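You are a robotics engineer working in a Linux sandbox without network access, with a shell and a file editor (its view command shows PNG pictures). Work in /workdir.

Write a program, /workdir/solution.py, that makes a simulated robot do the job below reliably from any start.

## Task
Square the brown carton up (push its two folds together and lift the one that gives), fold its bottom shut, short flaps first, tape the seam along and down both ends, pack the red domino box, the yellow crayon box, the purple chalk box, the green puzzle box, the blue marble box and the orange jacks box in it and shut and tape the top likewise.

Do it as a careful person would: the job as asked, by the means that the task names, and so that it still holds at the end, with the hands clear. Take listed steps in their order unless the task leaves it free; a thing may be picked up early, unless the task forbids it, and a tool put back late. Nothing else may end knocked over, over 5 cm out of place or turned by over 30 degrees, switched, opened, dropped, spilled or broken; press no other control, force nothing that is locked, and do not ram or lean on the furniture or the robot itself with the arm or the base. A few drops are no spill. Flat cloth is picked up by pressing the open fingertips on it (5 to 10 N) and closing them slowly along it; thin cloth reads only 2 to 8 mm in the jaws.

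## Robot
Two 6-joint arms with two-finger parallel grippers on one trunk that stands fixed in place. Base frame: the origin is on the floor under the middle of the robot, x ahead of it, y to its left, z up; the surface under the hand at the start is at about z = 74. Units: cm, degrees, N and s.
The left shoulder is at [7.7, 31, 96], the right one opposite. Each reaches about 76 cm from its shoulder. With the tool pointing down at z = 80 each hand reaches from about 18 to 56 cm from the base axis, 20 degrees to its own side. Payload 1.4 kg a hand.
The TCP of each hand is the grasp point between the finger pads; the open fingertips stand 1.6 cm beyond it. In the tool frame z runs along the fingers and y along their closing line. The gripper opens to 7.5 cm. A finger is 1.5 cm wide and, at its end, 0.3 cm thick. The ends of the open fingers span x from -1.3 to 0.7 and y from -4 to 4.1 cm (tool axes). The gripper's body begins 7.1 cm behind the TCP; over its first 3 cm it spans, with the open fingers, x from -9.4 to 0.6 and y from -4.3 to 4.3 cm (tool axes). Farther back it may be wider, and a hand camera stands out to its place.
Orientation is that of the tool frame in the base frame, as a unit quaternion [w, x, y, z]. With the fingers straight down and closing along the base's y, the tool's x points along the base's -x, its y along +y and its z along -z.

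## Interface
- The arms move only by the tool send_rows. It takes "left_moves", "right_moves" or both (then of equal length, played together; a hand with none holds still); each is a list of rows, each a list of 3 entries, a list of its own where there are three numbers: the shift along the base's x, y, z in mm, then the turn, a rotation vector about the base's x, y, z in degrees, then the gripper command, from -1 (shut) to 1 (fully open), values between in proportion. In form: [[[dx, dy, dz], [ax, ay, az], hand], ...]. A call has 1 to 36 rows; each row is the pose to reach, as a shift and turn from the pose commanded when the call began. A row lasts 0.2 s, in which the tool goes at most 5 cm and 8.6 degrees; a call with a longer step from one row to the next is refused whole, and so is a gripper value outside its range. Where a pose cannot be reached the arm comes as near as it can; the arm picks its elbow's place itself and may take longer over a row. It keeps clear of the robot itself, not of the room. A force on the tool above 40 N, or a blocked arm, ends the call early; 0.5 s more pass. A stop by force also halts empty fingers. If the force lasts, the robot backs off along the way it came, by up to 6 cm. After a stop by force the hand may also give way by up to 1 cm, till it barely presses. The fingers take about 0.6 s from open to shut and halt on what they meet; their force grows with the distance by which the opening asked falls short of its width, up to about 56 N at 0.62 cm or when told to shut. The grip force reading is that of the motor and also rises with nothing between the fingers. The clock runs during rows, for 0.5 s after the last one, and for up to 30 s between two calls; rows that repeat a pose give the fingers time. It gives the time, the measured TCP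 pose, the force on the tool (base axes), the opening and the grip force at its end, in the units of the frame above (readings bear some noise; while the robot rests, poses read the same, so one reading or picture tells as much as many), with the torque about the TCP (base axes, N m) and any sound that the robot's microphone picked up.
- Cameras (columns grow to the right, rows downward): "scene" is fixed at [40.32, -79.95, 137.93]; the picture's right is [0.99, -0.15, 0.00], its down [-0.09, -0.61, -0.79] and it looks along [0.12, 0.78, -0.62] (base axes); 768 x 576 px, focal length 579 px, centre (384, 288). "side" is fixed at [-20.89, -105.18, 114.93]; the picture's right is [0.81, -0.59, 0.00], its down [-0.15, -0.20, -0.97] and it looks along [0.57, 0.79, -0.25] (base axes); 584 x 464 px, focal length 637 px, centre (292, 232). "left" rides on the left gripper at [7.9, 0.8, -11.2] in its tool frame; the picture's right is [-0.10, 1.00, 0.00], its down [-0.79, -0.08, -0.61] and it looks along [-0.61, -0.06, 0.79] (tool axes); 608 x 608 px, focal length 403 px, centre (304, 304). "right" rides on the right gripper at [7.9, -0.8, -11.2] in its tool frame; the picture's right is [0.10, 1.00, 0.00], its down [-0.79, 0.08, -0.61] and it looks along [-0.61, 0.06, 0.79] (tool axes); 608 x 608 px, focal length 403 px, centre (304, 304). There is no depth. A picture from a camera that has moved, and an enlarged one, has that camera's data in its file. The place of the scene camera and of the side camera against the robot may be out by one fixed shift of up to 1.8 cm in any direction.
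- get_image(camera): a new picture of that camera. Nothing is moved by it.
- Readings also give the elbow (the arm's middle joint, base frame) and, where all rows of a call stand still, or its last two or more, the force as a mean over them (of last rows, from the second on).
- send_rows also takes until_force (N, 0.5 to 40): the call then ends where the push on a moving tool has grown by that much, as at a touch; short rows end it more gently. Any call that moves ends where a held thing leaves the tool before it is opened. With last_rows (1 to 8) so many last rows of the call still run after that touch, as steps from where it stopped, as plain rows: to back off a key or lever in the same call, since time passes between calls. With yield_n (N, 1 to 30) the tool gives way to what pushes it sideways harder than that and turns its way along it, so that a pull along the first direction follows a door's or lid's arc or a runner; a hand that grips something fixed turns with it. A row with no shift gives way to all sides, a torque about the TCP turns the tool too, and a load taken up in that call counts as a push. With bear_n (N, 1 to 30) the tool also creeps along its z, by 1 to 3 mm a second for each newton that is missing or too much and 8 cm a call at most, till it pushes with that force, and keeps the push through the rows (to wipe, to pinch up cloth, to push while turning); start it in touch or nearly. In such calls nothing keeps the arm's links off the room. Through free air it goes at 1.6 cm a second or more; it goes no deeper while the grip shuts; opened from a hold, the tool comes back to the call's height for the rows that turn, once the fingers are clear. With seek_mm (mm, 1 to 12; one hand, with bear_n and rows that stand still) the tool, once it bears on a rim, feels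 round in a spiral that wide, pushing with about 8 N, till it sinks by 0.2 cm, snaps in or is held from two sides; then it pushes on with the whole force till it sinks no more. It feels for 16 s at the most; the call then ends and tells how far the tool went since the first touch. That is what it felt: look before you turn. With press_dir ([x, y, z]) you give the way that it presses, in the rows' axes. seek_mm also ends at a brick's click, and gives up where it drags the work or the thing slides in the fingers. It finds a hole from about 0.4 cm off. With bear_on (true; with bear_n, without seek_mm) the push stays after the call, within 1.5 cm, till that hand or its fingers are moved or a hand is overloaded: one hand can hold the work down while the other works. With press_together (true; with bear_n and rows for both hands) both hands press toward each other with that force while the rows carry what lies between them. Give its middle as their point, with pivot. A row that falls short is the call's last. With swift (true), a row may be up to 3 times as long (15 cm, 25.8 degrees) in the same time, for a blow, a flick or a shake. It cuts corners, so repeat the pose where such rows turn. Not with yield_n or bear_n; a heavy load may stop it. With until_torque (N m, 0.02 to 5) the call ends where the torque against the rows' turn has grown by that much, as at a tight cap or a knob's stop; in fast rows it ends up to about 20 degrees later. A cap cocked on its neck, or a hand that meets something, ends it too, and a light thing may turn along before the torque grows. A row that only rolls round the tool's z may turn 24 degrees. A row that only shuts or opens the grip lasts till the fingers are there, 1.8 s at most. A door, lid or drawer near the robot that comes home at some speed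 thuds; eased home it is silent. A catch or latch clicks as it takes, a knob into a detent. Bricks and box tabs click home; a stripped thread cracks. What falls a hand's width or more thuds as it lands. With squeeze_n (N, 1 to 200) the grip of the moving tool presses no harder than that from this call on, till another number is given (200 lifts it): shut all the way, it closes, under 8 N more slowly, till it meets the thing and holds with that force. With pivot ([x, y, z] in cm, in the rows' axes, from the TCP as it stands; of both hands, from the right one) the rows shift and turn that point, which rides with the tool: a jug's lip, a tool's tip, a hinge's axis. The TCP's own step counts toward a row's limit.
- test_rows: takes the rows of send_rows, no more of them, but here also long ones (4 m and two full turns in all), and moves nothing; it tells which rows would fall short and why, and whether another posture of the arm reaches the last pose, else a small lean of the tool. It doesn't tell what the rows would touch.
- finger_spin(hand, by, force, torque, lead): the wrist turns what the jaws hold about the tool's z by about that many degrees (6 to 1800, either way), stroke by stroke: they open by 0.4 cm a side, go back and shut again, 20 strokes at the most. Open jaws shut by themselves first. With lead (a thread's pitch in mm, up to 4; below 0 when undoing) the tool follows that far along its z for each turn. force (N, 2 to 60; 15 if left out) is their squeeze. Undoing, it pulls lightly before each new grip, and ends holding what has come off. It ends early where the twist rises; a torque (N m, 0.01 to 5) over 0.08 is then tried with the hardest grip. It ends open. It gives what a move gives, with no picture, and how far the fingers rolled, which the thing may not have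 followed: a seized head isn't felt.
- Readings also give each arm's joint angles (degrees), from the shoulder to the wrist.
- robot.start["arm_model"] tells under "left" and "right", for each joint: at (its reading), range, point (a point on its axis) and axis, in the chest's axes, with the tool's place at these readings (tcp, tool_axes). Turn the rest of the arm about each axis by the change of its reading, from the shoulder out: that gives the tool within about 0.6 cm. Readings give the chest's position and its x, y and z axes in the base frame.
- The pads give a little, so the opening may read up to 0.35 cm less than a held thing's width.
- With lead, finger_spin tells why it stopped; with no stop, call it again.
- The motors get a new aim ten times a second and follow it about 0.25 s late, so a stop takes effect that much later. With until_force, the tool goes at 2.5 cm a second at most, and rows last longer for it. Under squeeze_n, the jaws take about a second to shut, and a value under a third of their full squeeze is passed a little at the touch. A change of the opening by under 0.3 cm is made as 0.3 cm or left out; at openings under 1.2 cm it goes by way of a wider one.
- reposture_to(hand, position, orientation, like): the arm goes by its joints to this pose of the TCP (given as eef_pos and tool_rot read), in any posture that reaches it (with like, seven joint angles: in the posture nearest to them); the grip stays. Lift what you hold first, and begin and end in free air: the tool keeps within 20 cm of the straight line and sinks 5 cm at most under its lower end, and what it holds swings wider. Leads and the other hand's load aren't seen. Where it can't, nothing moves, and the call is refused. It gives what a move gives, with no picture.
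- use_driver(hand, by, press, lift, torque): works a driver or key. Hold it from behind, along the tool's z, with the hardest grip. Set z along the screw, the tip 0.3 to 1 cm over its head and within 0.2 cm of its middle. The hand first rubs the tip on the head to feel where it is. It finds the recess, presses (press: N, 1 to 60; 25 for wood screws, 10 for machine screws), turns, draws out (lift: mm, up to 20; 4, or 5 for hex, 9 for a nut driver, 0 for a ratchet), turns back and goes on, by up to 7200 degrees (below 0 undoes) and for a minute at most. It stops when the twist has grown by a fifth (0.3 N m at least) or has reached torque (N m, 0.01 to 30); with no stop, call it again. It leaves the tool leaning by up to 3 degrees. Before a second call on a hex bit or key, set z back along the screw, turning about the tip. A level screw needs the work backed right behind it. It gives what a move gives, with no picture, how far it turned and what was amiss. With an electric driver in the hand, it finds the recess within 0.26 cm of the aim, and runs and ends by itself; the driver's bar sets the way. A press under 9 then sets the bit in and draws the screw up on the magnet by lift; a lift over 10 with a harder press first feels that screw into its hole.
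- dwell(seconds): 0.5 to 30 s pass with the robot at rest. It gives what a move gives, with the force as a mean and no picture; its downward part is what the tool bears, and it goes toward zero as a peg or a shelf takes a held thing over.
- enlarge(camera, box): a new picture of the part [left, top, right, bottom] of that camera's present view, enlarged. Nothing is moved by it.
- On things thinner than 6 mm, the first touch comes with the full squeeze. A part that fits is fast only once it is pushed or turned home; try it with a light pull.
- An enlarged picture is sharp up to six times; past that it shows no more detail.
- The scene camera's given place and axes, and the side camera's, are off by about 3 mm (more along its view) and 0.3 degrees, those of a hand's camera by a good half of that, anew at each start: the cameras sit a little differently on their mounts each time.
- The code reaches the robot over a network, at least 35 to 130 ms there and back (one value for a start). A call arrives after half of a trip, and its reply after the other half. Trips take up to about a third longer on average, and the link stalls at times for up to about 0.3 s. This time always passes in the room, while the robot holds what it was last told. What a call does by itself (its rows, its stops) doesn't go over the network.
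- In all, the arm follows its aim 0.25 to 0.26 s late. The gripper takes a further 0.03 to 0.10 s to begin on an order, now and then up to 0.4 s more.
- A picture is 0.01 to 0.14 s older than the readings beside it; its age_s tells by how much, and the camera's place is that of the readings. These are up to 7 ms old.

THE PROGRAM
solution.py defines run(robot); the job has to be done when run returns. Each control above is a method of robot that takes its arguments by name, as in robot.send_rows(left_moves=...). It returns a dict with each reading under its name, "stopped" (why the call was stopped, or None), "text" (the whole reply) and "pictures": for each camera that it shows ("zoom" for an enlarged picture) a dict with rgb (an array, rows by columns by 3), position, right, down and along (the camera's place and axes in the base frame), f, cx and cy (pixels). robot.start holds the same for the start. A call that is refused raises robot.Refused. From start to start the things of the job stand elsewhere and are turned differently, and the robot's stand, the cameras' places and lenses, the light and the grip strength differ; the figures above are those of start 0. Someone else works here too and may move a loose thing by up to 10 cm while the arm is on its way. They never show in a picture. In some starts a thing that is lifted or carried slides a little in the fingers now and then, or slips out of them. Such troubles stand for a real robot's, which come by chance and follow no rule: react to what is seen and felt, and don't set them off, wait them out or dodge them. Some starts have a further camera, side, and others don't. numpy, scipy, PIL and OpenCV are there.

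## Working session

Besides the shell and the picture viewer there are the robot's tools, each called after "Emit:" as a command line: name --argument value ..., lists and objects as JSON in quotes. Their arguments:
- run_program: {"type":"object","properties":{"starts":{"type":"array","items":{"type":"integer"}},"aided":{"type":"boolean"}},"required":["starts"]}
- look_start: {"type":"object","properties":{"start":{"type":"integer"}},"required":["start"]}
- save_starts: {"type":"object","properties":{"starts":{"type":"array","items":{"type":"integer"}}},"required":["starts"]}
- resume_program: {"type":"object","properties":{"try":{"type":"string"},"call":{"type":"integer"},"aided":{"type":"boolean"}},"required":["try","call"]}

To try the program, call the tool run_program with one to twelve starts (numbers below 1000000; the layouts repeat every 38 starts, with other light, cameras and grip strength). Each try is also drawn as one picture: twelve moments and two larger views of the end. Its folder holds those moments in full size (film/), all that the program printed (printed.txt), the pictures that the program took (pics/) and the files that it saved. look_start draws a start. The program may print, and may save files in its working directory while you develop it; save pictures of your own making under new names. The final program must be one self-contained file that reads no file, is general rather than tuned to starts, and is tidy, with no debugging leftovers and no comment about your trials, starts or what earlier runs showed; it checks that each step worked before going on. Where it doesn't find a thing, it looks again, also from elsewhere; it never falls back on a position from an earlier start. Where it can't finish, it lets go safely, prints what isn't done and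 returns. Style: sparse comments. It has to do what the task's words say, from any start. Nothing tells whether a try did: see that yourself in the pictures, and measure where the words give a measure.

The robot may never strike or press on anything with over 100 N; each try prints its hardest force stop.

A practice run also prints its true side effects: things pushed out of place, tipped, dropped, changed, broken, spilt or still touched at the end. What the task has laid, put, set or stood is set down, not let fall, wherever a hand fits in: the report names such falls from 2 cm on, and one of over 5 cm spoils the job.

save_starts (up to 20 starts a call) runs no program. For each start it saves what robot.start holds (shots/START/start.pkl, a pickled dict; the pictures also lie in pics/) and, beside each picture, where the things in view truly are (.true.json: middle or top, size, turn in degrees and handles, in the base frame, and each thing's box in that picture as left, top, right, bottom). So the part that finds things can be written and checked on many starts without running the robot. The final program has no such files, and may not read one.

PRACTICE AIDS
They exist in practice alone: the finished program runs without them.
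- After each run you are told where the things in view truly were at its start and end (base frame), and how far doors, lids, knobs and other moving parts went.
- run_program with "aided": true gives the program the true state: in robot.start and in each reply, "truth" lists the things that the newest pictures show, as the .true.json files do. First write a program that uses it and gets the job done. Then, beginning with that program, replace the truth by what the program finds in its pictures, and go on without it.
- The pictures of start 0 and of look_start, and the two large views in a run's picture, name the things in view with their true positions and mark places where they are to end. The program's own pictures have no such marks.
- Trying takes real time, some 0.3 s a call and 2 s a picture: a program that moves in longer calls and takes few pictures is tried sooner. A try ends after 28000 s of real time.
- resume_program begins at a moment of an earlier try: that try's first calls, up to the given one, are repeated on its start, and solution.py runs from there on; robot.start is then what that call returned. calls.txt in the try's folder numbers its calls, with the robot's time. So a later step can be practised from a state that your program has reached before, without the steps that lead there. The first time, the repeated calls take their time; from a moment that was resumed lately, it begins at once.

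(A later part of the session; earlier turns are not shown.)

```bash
        pinned, drift, more = bot.miss("right") @ v, 0.0, 0.0

        def on_flap(angle, off=0.0):
            R = rot(u, np.interp(angle, (0, 90), (20, 0))) @ aim(leaning(u, 40), -u)
            arm.tip = vec(0.5, -1.8 * np.sign(R[:, 1] @ v), 1.6)
            return reaching(apply(B, (-3, drift - WIDE, 0)) + rot(u, -angle) @ (5.9 * Z - (0.4 + off) * v), R, arm.tip)

        bot.jaws(left=3.6)
        bot.travel("left", shifted(on_flap(0, 1.5), 5 * Z))
        bot.settle("left")
        bot.move(left=on_flap(0, 1.5), step=1.5)
        for angle, force in ((0, 1), (10, 3.5), (20, 5.5), (32, 6.5), (45, 7.5), (60, 8.5), (75, 9.5), (90, 11)):
            way = rot(u, -angle) @ v
            push = (force + more) * way
            bot.move(left=on_flap(angle), push={"left": push, "right": -19 * Z - v * (push @ v)}, step=1, rows=3)
            drift = bot.miss("right") @ v - pinned
            more = np.clip(more - 1.5 * (bot.tip("left") - apply(on_flap(angle), arm.tip)) @ way, -1, 5)
        arm.tip = FINGERTIP
        bot.press(left=-24 * Z, right=-3 * Z)
        bot.move(right=shifted(bot.goal("right"), 5 * Z + 3 * u), push={"right": 0 * Z}, step=1)
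        expect(abs(bot.tip("left")[2] - B[2, 3] - 0.7) < 1.3, "the long flaps are not down")
        self.see_carton([self.upper(SHUT)], reach=2, free=["right"])

    def hold_down(self, x):
        """The left hand presses on the seam, this far from its middle."""
        bot, B = self.bot, self.hinges()
        T = reaching(apply(B, (x, 0, 0.4)), aim(leaning(B[:3, 0], 40), -B[:3, 0]), vec(0.5, 0, 1.6))
        if np.any(bot.arm["left"].push):
            bot.move(left=shifted(bot.goal("left"), 2 * Z), push={"left": 0 * Z}, step=0.6)
        else:
            bot.jaws(left=3.6, rows=2)
            self.approach(left=shifted(T, 5 * Z))
        bot.move(left=shifted(T, 2.2 * Z))
        bot.move(left=T, push={"left": -12 * Z}, step=0.6)

    def tape_half(self):
        bot = self.bot
        first = bool(np.any(bot.arm["left"].push))
        self.pick_gun()
        if not first:
            self.hold_down(-8.5)
        self.strip(self.hinges(), lambda: self.hold_down(-8.5) if first else None)
        bot.move(left=shifted(bot.goal("left"), 4 * Z), push={"left": 0 * Z}, step=1)
        self.feel_grip("right")
        self.put("right", self.gun_rest, 5.5)
        self.see_gun()
        self.see_carton([self.upper(SHUT)], reach=2, free=HANDS)

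    def fold_and_tape(self, most):
        self.slide(self.spot)
        self.fold_short_flaps(most)
        self.fold_far_flap()
        self.fold_near_flap()
        self.tape_half()
        self.slide(self.spot, turn=180)
        self.tape_half()

    def turn_over(self):
        lying, upright = carton(-180, 90, SHUT, OPEN), carton(90, 90, SHUT, OPEN)
        self.tumble(vec(0, -5.0, self.things["carton"][0].middle + 0.8), lying, lying.middle + 5.0, self.spot + (2, 0))
        self.tumble(vec(0, -3.6, lying.middle), upright, upright.middle + 3.6, self.spot - (1, 5))
EOF
cat > exp/f2.py <<'EOF'
def main(robot):
    j=begin(robot); j.calibrate(); j.survey(); report(j); checkpoint(j,'survey')
    j.make_room(); report(j); checkpoint(j,'room')
    j.square(); checkpoint(j,'square'); j.stand(); checkpoint(j,'stand')
    j.slide(j.spot); j.fold_short_flaps(120); checkpoint(j,'short'); j.fold_far_flap(); checkpoint(j,'far'); j.fold_near_flap(); checkpoint(j,'near')
    j.tape_half(); checkpoint(j,'half'); j.slide(j.spot,turn=180); checkpoint(j,'turned'); j.tape_half(); checkpoint(j,'taped')
    j.turn_over(); checkpoint(j,'upright')
EOF
python3 - <<'EOF'
p='/workdir/dev/dry.py'; s=open(p).read()
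s=s.replace("    hard=G['expect']",'''    def sleeve(self,*a): return self.things['carton'][0].wall
    G['Job'].see_sleeve=sleeve
    take=G['Handler'].take
    def taking(self,hand,name,plan,squeeze,width,weight):
        self._w={hand:width}; take(self,hand,name,plan,squeeze,width,weight); log('  took',hand,name,G['show'](self.bot.goal(hand)@inv(self.bot.arm[hand].grip)))
    G['Handler'].take=taking
    rel=G['Handler'].release
    def releasing(self,hand,T,*a): rel(self,hand,T,*a); self._w={}; log('  put',G['show'](T))
    G['Handler'].release=releasing
    hard=G['expect']''').replace("things={**world,**(j.things if getattr(j,'gun_home',None) is not None else {}),**SHOWN}","things={**(j.things if hasattr(j,'gun_home') else world),**SHOWN,**{n:(sh,j.bot.goal(h)@inv(j.bot.arm[h].grip)) for h,(n,sh) in j.held.items()}}")
s=s.replace("('take','put','pick_gun','lay_gun','set_in')","('take','put','release','draw_near','set_in')")
open(p,'w').write(s)
EOF
./mk.sh exp/f2.py; python3 dev/dry.py 8 -v -f -l -e
```

```text
built
8: 1s calls 8 rows 46 pics 5 {}{}
   carton(42.9,-26.9,-92) sign(68.4,-16.6,2) gun(54.9,-51.9,1) red(41.6,15.9,-13) yellow(42.1,4.6,-69) purple(69.0,16.6,7) green(57.3,29.1,40) blue(37.2,27.6,-57) orange(59.5,2.7,36)
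# survey
  !! FAIL make_room:1508>stage_gun:1404 there is no place within reach for the tape gun
ABORT Failure('there is no place within reach for the tape gun') [('main', 1897), ('make_room', 1508), ('stage_gun', 1404), ('soft', 69), ('expect', 31)]
```

```bash
cd /workdir; wc -l src2/*.py exp/dev2.py exp/f2.py dev/dry.py; cat mk.sh; cat src2/a_kin.py
```

```text
   199 src2/a_kin.py
   283 src2/b_see.py
    51 src2/c_things.py
   307 src2/d_bot.py
    76 src2/e_cal.py
   147 src2/f_look.py
   289 src2/g_hand.py
   130 src2/h_gun.py
   306 src2/i_job.py
   106 exp/dev2.py
     7 exp/f2.py
   106 dev/dry.py
  2007 total
#!/bin/bash
# usage: mk.sh exp/file.py  -> solution.py = src2/*.py + dev2 + file
cd /workdir; cat src2/*.py exp/dev2.py "$@" > solution.py; python3 -m py_compile solution.py && echo built
from functools import lru_cache
from itertools import product

import cv2
import numpy as np
from scipy import ndimage
from scipy.optimize import least_squares
from scipy.spatial.transform import Rotation

# ---------------------------------------------------------------- geometry

X, Y, Z = np.eye(3)
TABLE = 74.0
HANDS = ("left", "right")
DOWN = np.diag([-1.0, 1.0, -1.0])
Q_LOW = np.array([-148.0, -88, 2, -88, 2, -118])
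Q_HIGH = np.array([173.0, 118, 175, 88, 178, 118])
UPPER, FORE, FORE_BEND, WRIST = 26.4, 25.224, 13.76, 7.4
TCP_FROM_WRIST = np.array([4.4, 0, 16.63])
STIFFNESS = np.array([80.0, 80, 80, 10, 10, 10])  # N m/rad
STICTION = np.array([0.3, 1.2, 0.7, 0.9, 1.1, 1.0])  # degrees
FINGERTIP = np.array([0, 0, 1.6])


class Failure(Exception):
    pass


def expect(condition, complaint):
    if not condition:
        raise Failure(complaint)


def vec(*a):
    return np.array(a, float)


def unit(v):
    return np.asarray(v, float) / (np.linalg.norm(v) + 1e-12)


def sind(a):
    return np.sin(np.radians(a))


def cosd(a):
    return np.cos(np.radians(a))


def atand(y, x):
    return np.degrees(np.arctan2(y, x))


def wrap(a, period=360.0):
    return (a + period / 2) % period - period / 2


def rot(axis, deg):
    return cv2.Rodrigues(unit(axis) * np.radians(deg))[0]


def from_rotvec(deg):
    return cv2.Rodrigues(np.radians(np.asarray(deg, float)))[0]


def to_rotvec(R):
    return np.degrees(Rotation.from_matrix(R).as_rotvec())


def pose(p=(0, 0, 0), R=np.eye(3)):
    T = np.eye(4)
    T[:3, :3], T[:3, 3] = R, p
    return T


def inv(T):
    return pose(-T[:3, :3].T @ T[:3, 3], T[:3, :3].T)


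def apply(T, pts):
    return np.asarray(pts, float) @ T[:3, :3].T + T[:3, 3]


def shifted(T, d):
    return pose(T[:3, 3] + d, T[:3, :3])


def turned(T, R, about):
    return pose(about + R @ (T[:3, 3] - about), R @ T[:3, :3])


def blend(A, B, t):
    turn = to_rotvec(B[:3, :3] @ A[:3, :3].T)
    return pose(A[:3, 3] + t * (B[:3, 3] - A[:3, 3]), from_rotvec(turn * t) @ A[:3, :3])


def gap(A, B):
    return np.linalg.norm(A[:3, 3] - B[:3, 3]), np.linalg.norm(to_rotvec(B[:3, :3] @ A[:3, :3].T))


def aim(z, x):
    """Tool axes with the fingers along z and the camera's side as near to x as can be."""
    z = unit(z)
    y = unit(np.cross(z, x))
    return np.column_stack([np.cross(y, z), y, z])


def placed(x, y, yaw, z=TABLE):
    return pose((x, y, z), rot(Z, yaw))


def yaw_of(T):
    return atand(T[1, 0], T[0, 0])


def nudged(T, x):
    """The pose after a shift (cm) and a turn (degrees) in its own axes."""
    return T @ pose(x[:3], from_rotvec(x[3:6]))


def leaning(toward, deg):
    """The direction that points down, tilted by deg toward a level direction."""
    return -Z * cosd(deg) + np.asarray(toward, float) * sind(deg)


def reaching(p, R, point=FINGERTIP):
    """The pose with the axes R that puts a point of the tool at p."""
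    return pose(np.asarray(p, float) - R @ point, R)


class Linkage:
    """An arm's kinematics, with the errors of its joints' zeros and of its place."""

    def __init__(self, hand):
        self.side = 1.0 if hand == "left" else -1.0
        self.offset, self.shift = np.zeros(6), np.zeros(3)

    @property
    def base(self):
        return vec(6, 30 * self.side, 96) + self.shift

    def chain(self, q):
        """Shoulder, elbow, wrist pitch joint, wrist centre and the tool's pose."""
        s, q = self.side, q + self.offset
        yaw = rot(Z, -s * q[0])
        shoulder = self.base + 2 * yaw[:, 0]
        elbow = shoulder + UPPER * yaw @ vec(sind(q[1]), 0, cosd(q[1]))
        a = q[1] + q[2] - FORE_BEND
        pitch = elbow + FORE * yaw @ vec(sind(a), 0, cosd(a))
        Rp = yaw @ rot(Y, q[1] + q[2] + q[3] - 180)
        wrist = pitch - WRIST * Rp[:, 2]
        R = Rp @ rot(X, s * (q[4] - 90)) @ rot(Z, s * q[5]) @ DOWN
        return shoulder, elbow, pitch, wrist, pose(wrist + R @ TCP_FROM_WRIST, R)

    def fk(self, q):
        return self.chain(q)[4]

    def ik(self, T):
        """Joint angles, and their margin in degrees to the nearest limit (negative: out of reach)."""
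        s = self.side
        w = T[:3, 3] - T[:3, :3] @ TCP_FROM_WRIST - self.base
        yaw = atand(w[1], w[0])
        M = rot(Z, -yaw) @ T[:3, :3] @ DOWN
        roll = -np.degrees(np.arcsin(np.clip(M[1, 2], -1, 1)))
        pitch, spin = atand(M[0, 2], M[2, 2]), atand(M[1, 0], M[1, 1])
        r, h = np.hypot(w[0], w[1]) - 2 + WRIST * sind(pitch), w[2] + WRIST * cosd(pitch)
        d = np.hypot(r, h)
        bend = np.degrees(np.arccos(np.clip((d * d - UPPER ** 2 - FORE ** 2) / (2 * UPPER * FORE), -1, 1)))
        q2 = atand(r, h) - atand(FORE * sind(bend), UPPER + FORE * cosd(bend))
        q3 = bend + FORE_BEND
        q = vec(-s * yaw, q2, q3, pitch + 180 - q2 - q3, 90 + s * roll, s * spin) - self.offset
        return q, min((q - Q_LOW).min(), (Q_HIGH - q).min(), 6 * (UPPER + FORE - 0.4 - d))

    def margin(self, *poses):
        return min(self.ik(T)[1] for T in poses)

    def give(self, q, force, point):
        """The degrees by which the joints give while they exert this force at a point of the tool."""
        s = self.side
        shoulder, elbow, pitch, wrist, T = self.chain(q)
        across = rot(Z, -s * q[0])[:, 1]
        axes = [-s * Z, across, across, across, s * np.cross(across, unit(pitch - wrist)), -s * T[:3, 2]]
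        places = [self.base, shoulder, elbow, pitch, wrist, wrist]
        torque = np.einsum("ij,ij->i", axes, np.cross(apply(T, point) - places, force)) / 100
        return np.degrees(torque / STIFFNESS)

    def eased(self, T, point=FINGERTIP, margin=3.0):
        """The pose, pitched about a point of the tool by as little as its reach asks for."""
        p = apply(T, point)
        across = np.cross(Z, apply(T, -TCP_FROM_WRIST) - self.base)
        best = None
        for deg in sorted(np.arange(-30, 61.0), key=abs):
            U = turned(T, rot(across, -deg), p)
            m = self.margin(U)
            if m >= margin:
                return U
            if best is None or m > best[0] + 0.2:
                best = m, U
        return best[1]
```

```bash
cd /workdir; cat src2/b_see.py src2/c_things.py
```

```text
# ---------------------------------------------------------------- models and pictures

# hue and its half range in degrees, least and most saturation
COLOURS = {"card": (37, 10, 0.25, 0.57), "table": (201, 14, 0.12, 0.38), "red": (1, 11, 0.38, 1.1),
           "yellow": (51, 9, 0.54, 1.1), "purple": (264, 24, 0.3, 1.1), "green": (133, 28, 0.3, 1.1),
           "blue": (217, 12, 0.45, 1.1), "orange": (24, 8, 0.47, 1.1), "tape": (33, 8, 0.52, 1.1),
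           "white": (0, 999, -1, 0.13)}
CELLS = np.stack(np.meshgrid(np.arange(10, 95, 0.5), np.arange(-95, 75, 0.5), [TABLE], indexing="ij"), -1)[:, :, 0]


class Prism:
    """An upright convex prism in the frame T."""

    def __init__(self, outline, low, high, colour, T=np.eye(4)):
        flat, n = np.asarray(outline, float), len(outline)
        side = np.roll(flat, -1, 0) - flat
        normals = np.vstack([np.column_stack([side[:, 1], -side[:, 0], np.zeros(n)]), -Z, Z])
        self.normals = normals / np.linalg.norm(normals, axis=1, keepdims=True) @ T[:3, :3].T
        self.corners = apply(T, np.vstack([np.column_stack([flat, np.full(n, z)]) for z in (low, high)]))
        self.limits = (self.corners @ self.normals.T).max(0)
        self.colour = colour
        self.edges = [e for i in range(n) for e in
                      ((i, (i + 1) % n, i, n), (n + i, n + (i + 1) % n, i, n + 1), (i, n + i, i, (i - 1) % n))]

    def outside(self, pts):
        return (pts @ self.normals.T - self.limits).max(-1)

    def hides(self, pts, eye):
        room, rate = self.limits - 0.02 - pts @ self.normals.T, (eye - pts) @ self.normals.T
        t = room / np.where(np.abs(rate) < 1e-9, 1e-9, rate)
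        return np.where(rate < 0, t, 0).max(1, initial=0) < np.where(rate >= 0, t, 1).min(1, initial=1)


def block(xs, ys, zs, colour, T=np.eye(4)):
    (a, b), (c, d) = sorted(xs), sorted(ys)
    return Prism([(a, c), (b, c), (b, d), (a, d)], *sorted(zs), colour, T)


def disc(centre, radius, zs, colour):
    return Prism([(centre[0] + radius * cosd(a), centre[1] + radius * sind(a)) for a in range(0, 360, 15)],
                 *zs, colour)


class Shape:
    """A thing made of prisms, with points strewn along its edges."""

    def __init__(self, parts, spacing):
        self.parts, rows, colours = parts, [], []
        for part in parts:
            for i, j, f, g in part.edges:
                a, b = part.corners[i], part.corners[j]
                n = int(np.linalg.norm(b - a) / spacing + 0.5)
                rows += [(a + (b - a) * (k + 0.5) / n, unit(b - a), part.normals[f], part.normals[g])
                         for k in range(n)]
                colours += [part.colour] * n
        rows = np.array(rows)
        p, n1, n2 = rows[:, 0], rows[:, 2], rows[:, 3]
        buried = [np.min([part.outside(p + 0.07 * d) for part in parts], 0) < 0 for d in (n1 - n2, n2 - n1)]
        keep = ~(buried[0] | buried[1])
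        self.rows, self.colours = rows[keep], np.array(colours)[keep]
        self.corners = np.vstack([part.corners for part in parts])

    def hides(self, pts, eye):
        return np.any([part.hides(pts, eye) for part in self.parts], 0)

    def seen_from(self, eye):
        """The edge points in sight, the way across each edge, whether it is on the outline, and its colour."""
        p, along, n1, n2 = self.rows.transpose(1, 0, 2)
        a, b = ((eye - p) * n1).sum(1) > 0, ((eye - p) * n2).sum(1) > 0
        across = np.cross(along, eye - p)
        across /= np.linalg.norm(across, axis=1, keepdims=True) + 1e-9
        across *= np.sign((across * (n1 + n2)).sum(1))[:, None]
        keep = np.where((n1 * n2).sum(1) > 0.9, a ^ b, a | b)
        keep[keep] = ~self.hides(p[keep], eye)
        p, along, across = p[keep], along[keep], across[keep]
        return p, along, across, ~self.hides(p + 0.12 * across, eye), self.colours[keep]

    def clearance(self, pts):
        return np.min([part.outside(pts) for part in self.parts], 0)


class View:
    """A picture, the pose of its camera, and which of its pixels show nothing of the robot."""

    def __init__(self, picture, T):
        self.T, self.f, self.centre = T, picture["f"], vec(picture["cx"], picture["cy"])
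        self.rgb = cv2.GaussianBlur(np.asarray(picture["rgb"], np.float32) / 255, (0, 0), 0.7)
        self.free = np.ones(self.rgb.shape[:2], np.float32)

    def cast(self):
        """The gains that give the table its own colour."""
        pixels = self.project(CELLS[30:120:3, 70:250:3])
        rgb = self.sample(self.rgb, pixels)[self.sample(self.free, pixels) > 0.99] + 0.01
        tint = np.log(rgb / rgb[:, 1:2])[(rgb[:, 2] > rgb[:, 0]) & (rgb[:, 1] > np.maximum(rgb[:, 0], 0.25))]
        if len(tint) < 100:
            return None
        middle = np.median(tint, 0)
        for radius in (0.15, 0.08, 0.05):
            off = np.linalg.norm(tint - middle, axis=1)
            middle = tint[off <= max(radius, np.percentile(off, 20))].mean(0)
        return np.exp(vec(-0.2, 0, 0.08) - middle)

    def develop(self, gains):
        self.rgb = np.clip(self.rgb * np.asarray(gains, np.float32), 0, 1)
        self.lab, self.hsv = (cv2.cvtColor(self.rgb, code) for code in (cv2.COLOR_RGB2Lab, cv2.COLOR_RGB2HSV))
        self.maps = {}

    def project(self, pts, T=None):
        d = apply(inv(self.T if T is None else T), pts)
        return self.centre + self.f * d[..., :2] / np.maximum(d[..., 2:], 0.5)

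    def on_level(self, pixels, z):
        d = (np.asarray(pixels, float) - self.centre) / self.f
        d = np.concatenate([d, np.ones(d.shape[:-1] + (1,))], -1) @ self.T[:3, :3].T
        return self.T[:3, 3] + d * (z - self.T[2, 3]) / np.minimum(d[..., 2:], -1e-3)

    def cover(self, pts, radius):
        """Marks what a convex body hides: the hull of balls about these points."""
        pts = pts[apply(inv(self.T), pts)[:, 2] > 1.0]
        if len(pts):
            ring = radius * np.array([(cosd(a), sind(a), 0) for a in range(0, 360, 45)]) @ self.T[:3, :3].T
            pixels = self.project(pts[:, None] + ring).reshape(-1, 2)
            cv2.fillConvexPoly(self.free, cv2.convexHull(np.clip(pixels, -2e4, 2e4).astype(np.int32)), 0)

    def likeness(self, colour):
        if colour not in self.maps:
            h, s, v = cv2.split(self.hsv)
            if colour == "black":
                like = (0.22 - v) / 0.08
            else:
                hue, spread, low, high = COLOURS[colour]
                like = np.minimum.reduce([(spread - np.abs(wrap(h - hue))) / 5, (s - low) / 0.08, (high - s) / 0.08,
                                          (v - 0.08) / 0.06])
            self.maps[colour] = np.clip(like + 0.5, 0, 1).astype(np.float32)
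        return self.maps[colour]

    def sample(self, image, pixels):
        uv = np.clip(pixels - 0.5, -9, 9999).astype(np.float32).reshape(-1, pixels.shape[-2], 2)
        out = np.concatenate([cv2.remap(image, part, None, cv2.INTER_LINEAR)
                              for part in np.array_split(uv, len(uv) // 30000 + 1)])
        return out.reshape(pixels.shape[:-1] + image.shape[2:])

    def agreement(self, shape, T, shifts, blur):
        """For each shift of the shape: how well its edges, taken that coarsely, match, and what share shows."""
        p, _, across, outline, colours = shape.seen_from(apply(inv(T), self.T[:3, 3]))
        inner, outer = (self.project(apply(T, p + s * blur * across) + shifts[:, None]) for s in (-1, 1))
        free = self.sample(self.free, inner) * self.sample(self.free, outer)
        step = ((self.sample(self.lab, inner) - self.sample(self.lab, outer)) ** 2).sum(-1)
        score = 0.6 * (step / (step + 50) - 0.5)
        for colour in set(colours[outline]):
            k, like = outline & (colours == colour), self.likeness(colour)
            within = self.sample(like, inner[:, k])
            score[:, k] += within * (1 - self.sample(like, outer[:, k])) + 0.5 * within - 0.6
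        return (score * free).sum(1) / len(p), free.mean(1)

    def edges(self, shape, T, reach):
        """Pairs the shape's edge points with the picture's edges, up to reach (cm) away from them."""
        p, along, across, outline, colours = shape.seen_from(apply(inv(T), self.T[:3, 3]))
        at = self.project(apply(T, p))
        way = self.project(apply(T, p + 0.1 * along)) - at
        way /= np.linalg.norm(way, axis=1, keepdims=True) + 1e-9
        normal = way[:, ::-1] * (1, -1)
        normal *= np.sign(((self.project(apply(T, p + 0.1 * across)) - at) * normal).sum(1))[:, None]
        span = np.maximum(2.0, reach * self.f / np.linalg.norm(apply(T, p) - self.T[:3, 3], axis=1))[:, None]
        half = int(min(span.max(), 40)) + 2
        t = np.arange(-half, half + 1.0)
        line = at[:, None] + t[:, None] * normal[:, None]
        profile = sum(self.sample(self.lab, line + k * way[:, None]) for k in (-2, 0, 2)) / 3
        slope = np.linalg.norm(np.gradient(profile, axis=1), axis=2)
        peak = (slope > np.roll(slope, 1, 1)) & (slope >= np.roll(slope, -1, 1)) & (np.abs(t) <= span)
        merit = np.where(peak, slope / (slope + 3) * np.exp(-1.5 * (t / span) ** 2), 0)
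        for colour in set(colours[outline]):
            k = outline & (colours == colour)
            own = self.sample(self.likeness(colour), line[k]) * profile[k, :, 0]
            merit[k] *= np.where(np.roll(own, 2, 1) > np.roll(own, -2, 1) + 1, 1, 0.25)
        i, k = np.arange(len(p)), np.clip(merit.argmax(1), 1, 2 * half - 1)
        a, b, c = slope[i, k - 1], slope[i, k], slope[i, k + 1]
        found = at + (t[k] + np.clip((a - c) / (2 * (a - 2 * b + c) - 1e-9), -0.5, 0.5))[:, None] * normal
        clear = (self.sample(self.free, at) > 0.99) & (self.sample(self.free, found) > 0.99)
        good = clear & (merit[i, k] > 0) & (b > 1.0)
        return p[good], found[good], normal[good], int(clear.sum())


def robust_fit(residuals, x, scale, prior=None):
    """Gauss-Newton steps that give little heed to far outliers."""
    for _ in range(4):
        r = residuals(x)
        J = np.column_stack([(residuals(x + d) - r) / 1e-3 for d in 1e-3 * np.eye(len(x))])
        w = 1 / (1 + (r / scale) ** 2) ** 2
        H, g = J.T @ (J * w[:, None]) + 1e-3 * np.eye(len(x)), J.T @ (w * r)
        if prior is not None:
            H, g = H + np.diag(prior ** -2.0), g + x * prior ** -2.0
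        x = x - np.linalg.solve(H, g)
    return x, H


def slid(T, x):
    """The pose after a slide over the table: along x, along y, and a turn about its own origin."""
    return pose(T[:3, 3] + (x[0], x[1], 0), rot(Z, x[2]) @ T[:3, :3])


class Sighting:
    """A pose of a shape, with the number of its edge points in sight, the share that fits and its doubt in cm."""

    def __init__(self, views, shape, T, reaches=(0.8, 0.5, 0.3, 0.2), move=slid, doubt=(3.0, 3.0, 30.0)):
        x = np.zeros(len(doubt))
        for reach in reaches:
            pairs = [(v, *v.edges(shape, move(T, x), reach)) for v in views]
            scales = [np.linalg.norm(v.T[:3, 3] - T[:3, 3]) / v.f for v in views]

            def misses(x):
                U = move(T, x)
                return np.concatenate([((v.project(apply(U, p)) - at) * n).sum(1) * scale
                                       for (v, p, at, n, _), scale in zip(pairs, scales)])

            x, H = robust_fit(misses, x, reach / 2, np.array(doubt) * 8)
        self.shape, self.T, self.count = shape, move(T, x), sum(pair[4] for pair in pairs)
        self.share = (np.abs(misses(x)) < 0.2).sum() / max(self.count, 1)
        self.doubt = 0.4 * np.sqrt(np.diag(np.linalg.inv(H))[:2].sum())
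        scores = np.array([v.agreement(shape, self.T, np.zeros((1, 3)), 0.35) for v in views])[..., 0]
        self.score = scores[:, 0].sum() / max(scores[:, 1].sum(), 0.3)
        self.merit = self.score + self.share
        self.sure = self.count >= 40 and self.share > 0.55 and self.score > 0.25 and self.doubt < 0.3


def locate(views, shape, guess, reach, turn):
    """Looks for the shape on the table, up to reach (cm) and turn (degrees) from the guess."""
    radius = np.linalg.norm(shape.corners[:, :2], axis=1).max()
    step, poses = float(np.clip(reach / 3, 0.5, min(2.0, radius / 4))), [guess]
    while True:
        pace = np.degrees(1.3 * step / radius)
        grid = step * np.arange(-int(reach / step + 0.5), int(reach / step + 0.5) + 1)
        shifts = np.array([(x, y, 0) for x in grid for y in grid])
        ranked = []
        for T in poses:
            for yaw in pace * np.arange(-int(turn / pace + 0.5), int(turn / pace + 0.5) + 1):
                U = slid(T, (0, 0, yaw))
                score = sum(v.agreement(shape, U, shifts, 0.8 * step)[0] for v in views)
                ranked.append((score.max(), shifted(U, shifts[score.argmax()])))
        ranked.sort(key=lambda r: -r[0])
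        poses = []
        for score, T in ranked:
            apart = all(gap(T, U)[0] > 1.5 * step or gap(T, U)[1] > 2.5 * pace for U in poses)
            if apart and len(poses) < 3 and score >= ranked[0][0] - 0.3 * abs(ranked[0][0]):
                poses.append(T)
        if step <= 0.7:
            return max((Sighting(views, shape, T) for T in poses), key=lambda s: s.merit)
        step, reach, turn = step / 2, step, pace


def from_above(view, colour, height=0.0):
    """For each cell of a level over the table: whether the view shows it, and how much it is of the colour."""
    pixels = view.project(CELLS + height * Z)
    free = view.sample(view.free, pixels)
    return free, free * view.sample(view.likeness(colour), pixels)


def spots(view, colour, height, size, count):
    """Where patches of a colour, about that many cm across, lie at a height over the table."""
    heat = ndimage.gaussian_filter(from_above(view, colour, height)[1], 0.7 * size)
    peaks = np.argwhere((heat == ndimage.maximum_filter(heat, int(2 * size))) & (heat > 0.15))
    return [CELLS[i, j] for i, j in sorted(peaks, key=lambda p: -heat[p[0], p[1]])[:count]]


class Tabletop:
    """The outline of the table, from the views that show its colour."""

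    def __init__(self, views):
        seen, blue = np.sum([from_above(v, "table") for v in views], 0)
        solid = ndimage.binary_opening((blue > 0.7 * seen) & (seen > 0.9), iterations=3)
        labels, count = ndimage.label(solid)
        sizes = np.bincount(labels.ravel())
        keep = solid & (sizes[labels] > 0.15 * sizes[1:].max(initial=0))
        if not keep.any():
            raise Failure("the table is not to be seen")
        self.outline = Prism(cv2.convexHull(CELLS[keep][:, :2].astype(np.float32))[:, 0], -1e3, 1e3, "table")
        self.bare = blue > 0.5 * seen

    def inset(self, pts):
        """How far inside the table's edge the outermost of the points lies."""
        return -self.outline.outside(np.asarray(pts, float)).max()


# ---------------------------------------------------------------- the things

LONG, WIDE, BOARD, FLAP, HINGE = 11.0, 7.5, 0.35, 7.62, 4.57


def panels(wall, bottom, top, frame):
    """The carton's boards. In the frame, at its middle, x runs along the long walls and y to its top."""
    lean, parts = WIDE * vec(cosd(wall), 0, sind(wall)), []
    folds = [-LONG * X - lean, LONG * X - lean, LONG * X + lean, -LONG * X + lean]
    for i in range(4):
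        a, b = folds[i], folds[(i + 1) % 4]
        half, hinge = np.linalg.norm(b - a) / 2, HINGE - BOARD * (i % 2)
        T = frame @ pose((a + b) / 2, np.column_stack([unit(b - a), Y, np.cross(unit(b - a), Y)]))
        parts.append(block((-half, half), (-hinge, hinge), (-BOARD, 0), "card", T))
        for end, angle in ((-1, bottom[i]), (1, top[i])):
            if angle is not None:
                F = T @ pose((0, end * hinge, -BOARD / 2), rot(X, end * angle))
                parts.append(block((0.25 - half, half - 0.25), (0, end * FLAP), (-BOARD / 2, BOARD / 2), "card", F))
    return parts


OPEN, SHUT = (0, 0, 0, 0), (90, 90, 90, 90)


@lru_cache(maxsize=None)
def carton(roll, wall=90, bottom=OPEN, top=OPEN):
    """The carton on the table, rolled about its length: 0 on a long wall, -90 bottom up, 90 upright."""
    frame = pose(R=rot(X, roll))
    low = min(part.corners[:, 2].min() for part in panels(wall, bottom, top, frame))
    shape = Shape(panels(wall, bottom, top, shifted(frame, -low * Z)), 1.0)
    shape.middle, shape.roll, shape.wall = -low, roll, wall
    return shape


TOYS = {"red": (10, 4.8, 3.4), "yellow": (9.2, 5.2, 2.2), "purple": (8.5, 4.5, 2.6),
        "green": (7.5, 5.5, 3.6), "blue": (7, 5, 3.6), "orange": (6.2, 4.4, 3.0)}


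@lru_cache(maxsize=None)
def toy(colour, size):
    shape = Shape([block((-size[0] / 2, size[0] / 2), (-size[1] / 2, size[1] / 2), (0, size[2]), colour)], 0.6)
    shape.size = size
    return shape


ROLLER, HANDLE = vec(10.9, -6.1, 3.2), vec(-8.6, -3.0, 2.3)
GUN = Shape([disc((0, 0), 5.4, (0.8, 5.6), "tape"), disc((0, 0), 3.75, (5.5, 5.7), "red"),
             block((-18.8, -5.8), (-4.1, -1.9), (1.7, 4.1), "red"), disc(ROLLER, 1.2, (0.8, 5.6), "black")], 0.7)
SIGN = Shape([block((0, 0.4), (-21.1, 21.1), (0, 30.1), "white", pose(R=rot(Y, 30)))], 1.5)
```

```bash
cd /workdir; cat src2/d_bot.py
```

```text
# ---------------------------------------------------------------- motion

FINGER = np.array([(0.7, 0, 1.6), (-1.3, 0, 1.6), (0.7, 0.3, 1.6), (-1.3, 0.3, 1.6), (0.7, 0, -0.5), (-3.2, 0, -0.5),
                   (-1, 1.0, -0.5), (0.7, 0, -3), (-5.6, 0, -3), (-1.5, 2.0, -3), (0.7, 0, -6.5), (-8.8, 0, -6.5),
                   (-0.5, 3.3, -6.5), (-4, 3.5, -6.5)])
PALM = np.array([(x, y, z) for x in (-9.4, -4.4, 0.6) for y in (-4.5, 0, 4.5) for z in (-7.1, -11)])
LENS, SIGHT = vec(7.9, 0, -11.2), unit(vec(-0.61, 0, 0.79))
FINGER_EDGES = [(0, 4), (4, 7), (7, 10), (1, 5), (5, 8), (8, 11), (2, 6), (3, 6), (6, 9), (9, 12), (9, 13), (13, 11)]
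TRUNK = np.array([(0, y, 85, 11) for y in range(-36, 37, 9)] + [(0, 0, z, 8) for z in range(95, 140, 9)], float)


@lru_cache(maxsize=None)
def outline(opening):
    """Points strewn over the hand, in the tool's frame."""
    finger = np.vstack([np.linspace(FINGER[i], FINGER[j], 4) for i, j in FINGER_EDGES]) + (0, opening / 2, 0)
    camera = LENS + 1.6 * np.vstack([np.eye(3), -np.eye(3)])
    neck = [(-4.4 + 3.8 * cosd(a), 3.8 * sind(a), z) for a in range(0, 360, 45) for z in (-14, -18)]
    return np.vstack([finger, finger * (1, -1, 1), PALM, camera, np.linspace(LENS, (1, 0, -12), 4), neck])


class Arm(Linkage):
    """What one arm is meant to do, and the command that makes its soft joints do it."""

    def __init__(self, hand):
        super().__init__(hand)
        self.name, self.nominal, self.mount = hand, Linkage(hand), np.zeros(6)
        self.goal = self.sent = self.turning = None
        self.opening, self.push, self.way, self.trim = 7.5, np.zeros(3), np.zeros(6), np.zeros(6)
        self.carry()

    def carry(self, shape=None, grip=np.eye(4), weight=0.0, tip=FINGERTIP):
        """What the hand holds, the tool's pose in that thing's frame, its weight and the tool's point that counts."""
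        self.load = apply(inv(grip), shape.rows[::3, 0]) if shape else np.zeros((0, 3))
        self.grip, self.weight, self.tip = grip, weight, tip

    def command(self, T, push):
        q = self.ik(T)[0]
        moved = np.abs(q - self.turning) > 0.15
        self.way = np.where(moved, np.sign(q - self.turning), self.way)
        self.turning = np.where(moved, q, self.turning)
        lead = self.give(q, push, self.tip)
        if self.weight:
            lead += self.give(q, Z * self.weight, apply(inv(self.grip), 2.5 * Z))
        q = np.clip(q + lead + self.trim + self.way * STICTION, Q_LOW, Q_HIGH)
        q[2] = max(q[2], FORE_BEND + 6)
        return self.nominal.fk(q)

    def pieces(self, q, opening):
        """The arm as convex pieces, each of points and a radius."""
        shoulder, elbow, pitch, wrist, T = self.chain(q)
        fingers = [(apply(T, (FINGER + (0, opening / 2, 0)) * (1, s, 1)), 0.0) for s in (-1, 1)]
        links = ((apply(T, (-4.4, 0, -12)), wrist, 3.8, 2), (wrist, pitch, 4.6, 3), (pitch, elbow, 3.8, 6),
                 (elbow, shoulder, 4.3, 6), (apply(T, LENS), apply(T, (1, 0, -13)), 1.6, 3))
        return fingers + [(apply(T, PALM), 0.0)] + [(np.linspace(a, b, n), r) for a, b, r, n in links]

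    def balls(self, q, opening=None):
        pieces = self.pieces(q, self.opening if opening is None else opening) + [(apply(self.fk(q), self.load), 0.0)]
        return np.vstack([np.column_stack([pts, np.full(len(pts), r)]) for pts, r in pieces])


def distance(balls, others):
    return (np.linalg.norm(balls[:, None, :3] - others[:, :3], axis=2) - balls[:, 3:] - others[:, 3]).min()


class Bot:
    """Moves the hands through poses given in the base frame, and takes pictures."""

    def __init__(self, robot):
        self.robot, self.last, self.heard = robot, robot.start, ""
        self.arm = {h: Arm(h) for h in HANDS}
        self.scene, self.scene_error = robot.start["pictures"]["scene"], np.zeros(6)
        self.obstacles, self.gains = {}, {}
        for h, arm in self.arm.items():
            arm.opening, arm.turning = self.width(h), self.joints(h)
            arm.sent, arm.goal = self.reported(h), self.read(h)

    def reported(self, hand):
        w, x, y, z = self.last[hand + "_tool_rot"]
        return pose(self.last[hand + "_eef_pos"], Rotation.from_quat([x, y, z, w]).as_matrix())

    def joints(self, hand):
        return self.arm[hand].nominal.ik(self.reported(hand))[0]

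    def read(self, hand):
        return self.arm[hand].fk(self.joints(hand))

    def goal(self, hand):
        return self.arm[hand].goal

    def width(self, hand):
        return float(self.last[hand + "_gripper_width"])

    def tip(self, hand):
        return apply(self.read(hand), self.arm[hand].tip)

    def miss(self, hand):
        return self.tip(hand) - apply(self.goal(hand), self.arm[hand].tip)

    def send(self, rows, opening=None, **options):
        """Sends commands as they are, splitting long steps. Returns the reason if they were cut short."""
        rows = {h: [self.arm[h].sent] + r for h, r in rows.items()}
        fine = {h: [] for h in rows}
        for i in range(1, len(next(iter(rows.values())))):
            steps = np.array([gap(r[i - 1], r[i]) for r in rows.values()]) / (4.9, 8.4)
            n = max(1, int(np.ceil(steps.max())))
            for h, r in rows.items():
                fine[h] += [blend(r[i - 1], r[i], (k + 1) / n) for k in range(n)]
        count, grips = len(next(iter(fine.values()))), {}
        for h in fine:
            arm = self.arm[h]
            old, arm.opening = arm.opening, (opening or {}).get(h, arm.opening)
            grips[h] = np.clip(2 * np.linspace(old, arm.opening, count + 1)[1:] / 7.5 - 1, -1, 1)
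        for first in range(0, count, 36):
            moves = {}
            for h, r in fine.items():
                arm = self.arm[h]
                moves[h + "_moves"] = [[(10 * (T[:3, 3] - arm.sent[:3, 3])).tolist(),
                                        to_rotvec(T[:3, :3] @ arm.sent[:3, :3].T).tolist(), float(grip)]
                                       for T, grip in zip(r[first:first + 36], grips[h][first:])]
                arm.sent = r[first:first + 36][-1]
            self.last = self.robot.send_rows(**moves, **options)
            self.heard += "".join(line for line in self.last["text"].splitlines() if line.startswith("heard"))
            why = self.last["stopped"] or "; ".join(str(v) for k, v in self.last.items() if "out of reach" in k)
            if why:
                for h in fine:
                    arm = self.arm[h]
                    arm.sent, arm.goal, arm.push, arm.trim = self.reported(h), self.read(h), np.zeros(3), np.zeros(6)
                return why
        return None

    def play(self, poses, push=None, **options):
        """One row for each pose; a hand's push changes evenly to the new one on the way."""
        poses = {**{h: [self.goal(h)] for h in push or {}}, **poses}
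        count, rows = max(len(p) for p in poses.values()), {}
        for h, path in poses.items():
            arm = self.arm[h]
            old, new = arm.push, np.asarray((push or {}).get(h, arm.push), float)
            rows[h] = [arm.command(path[min(i, len(path) - 1)], old + (new - old) * (i + 1) / count)
                       for i in range(count)]
            arm.goal, arm.push = path[-1], new
        why = self.send(rows, **options)
        if why:
            raise Failure(why)

    def move(self, step=2.5, turn=6.0, rows=1, **ways):
        """Straight lines through each hand's waypoints; the hands pass their waypoints together."""
        options = {k: ways.pop(k) for k in list(ways) if k not in HANDS}
        ways = {h: [self.goal(h)] + (w if isinstance(w, list) else [w]) for h, w in ways.items()}
        poses = {h: [] for h in ways}
        for i in range(1, max(len(w) for w in ways.values())):
            ends = {h: (w[min(i - 1, len(w) - 1)], w[min(i, len(w) - 1)]) for h, w in ways.items()}
            n = max(max(gap(*e)[0] / step, gap(*e)[1] / turn) for e in ends.values())
            n = max(rows, int(np.ceil(n - 1e-6)))
            for h, e in ends.items():
                poses[h] += [self.arm[h].eased(blend(*e, (k + 1) / n), self.arm[h].tip) for k in range(n)]
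        self.play(poses, **options)

    def press(self, rows=4, **forces):
        self.play({h: [self.goal(h)] * rows for h in forces}, forces)

    def settle(self, *hands, within=0.2, tries=3):
        """In free air: trims the commands until the tips are where they are meant to be."""
        for _ in range(tries):
            off = [h for h in hands if np.linalg.norm(self.miss(h)) > within]
            if not off:
                break
            for h in off:
                arm = self.arm[h]
                error = arm.ik(arm.goal)[0] - self.joints(h)
                error[np.abs(error) < 0.2 * STICTION + 0.05] = 0
                reverse = error * arm.way < 0
                arm.trim = np.clip(arm.trim + np.where(reverse, 0.3, 0.9) * error, -2.5, 2.5)
                arm.way = np.where(error != 0, np.sign(error), arm.way)
            self.play({h: [self.goal(h)] * 2 for h in off})

    def jaws(self, rows=4, squeeze=None, **widths):
        """Sets the openings, in cm."""
        for h, w in widths.items():
            self.arm[h].opening = w
        options = {} if squeeze is None else {"squeeze_n": squeeze}
        self.send({h: [self.arm[h].sent] * rows for h in widths}, **options)

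    def room(self, hand, q, opening=None, but=()):
        """How far the arm, at these joint angles, keeps from the table, the things, the trunk and the other arm."""
        other = self.arm[HANDS[hand == "left"]]
        balls = self.arm[hand].balls(q, opening)
        outer = balls[np.linalg.norm(balls[:, :3] - self.arm[hand].base, axis=1) > 20]
        gaps = [distance(balls, other.balls(other.ik(other.goal)[0])) - 1.5, distance(outer, TRUNK)]
        gaps += [(shape.clearance(apply(inv(T), balls[:, :3])) - balls[:, 3]).min()
                 for name, (shape, T) in self.obstacles.items() if name not in but]
        return min(gaps + ([] if "table" in but else [(balls[:, 2] - balls[:, 3]).min() - TABLE - 3]))

    def route(self, hand, stations, step):
        arm, path = self.arm[hand], [stations[0]]
        for a, b in zip(stations, stations[1:]):
            probe = [arm.fk(a + (b - a) * t) for t in np.linspace(0, 1, 5)]
            n = 4 * max(max(gap(A, B)[0] / step, gap(A, B)[1] / (2 * step)) for A, B in zip(probe, probe[1:]))
            path += list(np.linspace(a, b, int(np.ceil(n)) + 1)[1:])
        return path

    def travel(self, hand, goal, step=3.5):
        """Goes by the joints, over or round whatever is in the way."""
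        arm = self.arm[hand]
        ends = [self.goal(hand), arm.eased(goal, arm.tip)]
        if arm.margin(ends[1]) < -1:
            raise Failure(f"the {hand} hand cannot reach {goal[:3, 3].round()}")
        qs = [arm.ik(T)[0] for T in ends]
        tight = [min(self.room(hand, q), 2.5) - 0.3 for q in qs]

        def aside(T, up, back):
            U = shifted(T, up * Z + back * unit((arm.base - T[:3, 3]) * (1, 1, 0)))
            return arm.ik(arm.eased(U, arm.tip))[0]

        def slack(path, floor):
            least = np.inf
            for i, q in enumerate(path):
                wanted = min(2.5, tight[0] + 0.5 * i, tight[1] + 0.5 * (len(path) - 1 - i))
                least = min(least, self.room(hand, q) - wanted)
                if least < floor:
                    break
            return least

        detours = [(0, 0), (5, 0), (10, 0), (16, 2), (3, 9), (11, 10), (20, 10), (8, 18)]
        best = (-np.inf, None)
        for first, second in sorted(((a, b) for a in detours for b in detours), key=lambda p: np.sum(p)):
            vias = [aside(T, *d) for T, d in zip(ends, (first, second)) if any(d)]
            if all((q > Q_LOW).all() and (q < Q_HIGH).all() for q in vias):
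                path = self.route(hand, [qs[0], *vias, qs[1]], step)
                best = max(best, (slack(path, best[0]), path), key=lambda b: b[0])
                if best[0] >= 0:
                    break
        if best[0] < -2:
            raise Failure(f"the {hand} hand finds no free way to {goal[:3, 3].round()}")
        arm.trim = np.zeros(6)
        self.play({hand: [arm.fk(q) for q in best[1][1:]] + [ends[1]] * 2})

    def veil(self, hand, q, points):
        """The share of the points that the arm, at these joint angles, hides from the scene camera."""
        balls, eye = self.arm[hand].balls(q), np.asarray(self.scene["position"])
        rays = (points - eye) / np.linalg.norm(points - eye, axis=1, keepdims=True)
        off = np.linalg.norm(np.cross(balls[:, None, :3] - eye, rays), axis=2)
        return (off < 1.25 * balls[:, 3:] + 2.5).any(0).mean()

    def stand_back(self, points, hands=HANDS):
        """Takes the hands up and out of the scene camera's way to the points."""
        for h in hands:
            arm = self.arm[h]
            now = arm.ik(arm.goal)[0]
            choices = [now] * int(self.room(h, now) > 3)
            for azimuth in range(-30, 76, 15):
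                for radius in (19, 28):
                    R = rot(Z, arm.side * azimuth)
                    q = arm.ik(pose(arm.base + R @ vec(radius, 0, 6), R @ aim(leaning(X, 10), -X)))[0]
                    choices += [q] * int(self.room(h, q) > 5)
            if choices:
                q = min(choices, key=lambda q: self.veil(h, q, points) + 0.002 * gap(arm.fk(q), arm.goal)[0])
                if q is not now:
                    self.travel(h, arm.fk(q))

    def picture(self, camera, around=None, radius=0.0):
        """A new picture; of the scene camera, enlarged about a point."""
        if camera in HANDS:
            self.last = self.robot.dwell(seconds=0.5)
        if around is None or camera != "scene":
            return self.robot.get_image(camera=camera)["pictures"][camera]
        whole = View(self.scene, camera_pose(self.scene))
        height, width = whole.free.shape
        half = np.array([4 / 3, 1]) * whole.f * radius / np.linalg.norm(around - whole.T[:3, 3])
        half *= min(1.0, width / 2 / half[0], height / 2 / half[1])
        middle = np.clip(whole.project(around), half, (width, height) - half)
        box = [int(c) for c in (*(middle - half), *(middle + half))]
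        return self.robot.enlarge(camera=camera, box=box)["pictures"]["zoom"]

    def lens(self, view):
        """The true pose of a view's camera, as far as the errors of the robot are known."""
        if view.camera not in HANDS:
            return nudged(view.given, self.scene_error)
        arm = self.arm[view.camera]
        return nudged(arm.fk(view.joints) @ inv(arm.nominal.fk(view.joints)) @ view.given, arm.mount)

    def view(self, camera, around=None, radius=0.0, picture=None):
        picture = picture or self.picture(camera, around, radius)
        view = View(picture, camera_pose(picture))
        view.camera, view.given = camera, view.T
        view.joints = self.joints(camera) if camera in HANDS else None
        view.T = self.lens(view)
        for h, arm in self.arm.items():
            pieces = arm.pieces(self.joints(h), self.width(h))
            for pts, radius in pieces[:3] if h == camera else pieces:
                view.cover(pts, 1.25 * radius + (0.6 if h == camera else 1.2))
        if self.gains.get(camera) is None:
            self.gains[camera] = view.cast()
        view.develop(np.ones(3) if self.gains[camera] is None else self.gains[camera])
        return view


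def camera_pose(picture):
    left, _, right = np.linalg.svd(np.column_stack([picture[k] for k in ("right", "down", "along")]).astype(float))
    return pose(picture["position"], left @ right)


def watching(target, eye, side):
    """The tool's pose with its camera at the eye and the target in the free upper half of the picture."""
    sight = rot(Y, 14) @ SIGHT
    return reaching(eye, aim(np.asarray(target) - eye, side) @ aim(sight, X).T, LENS)
```

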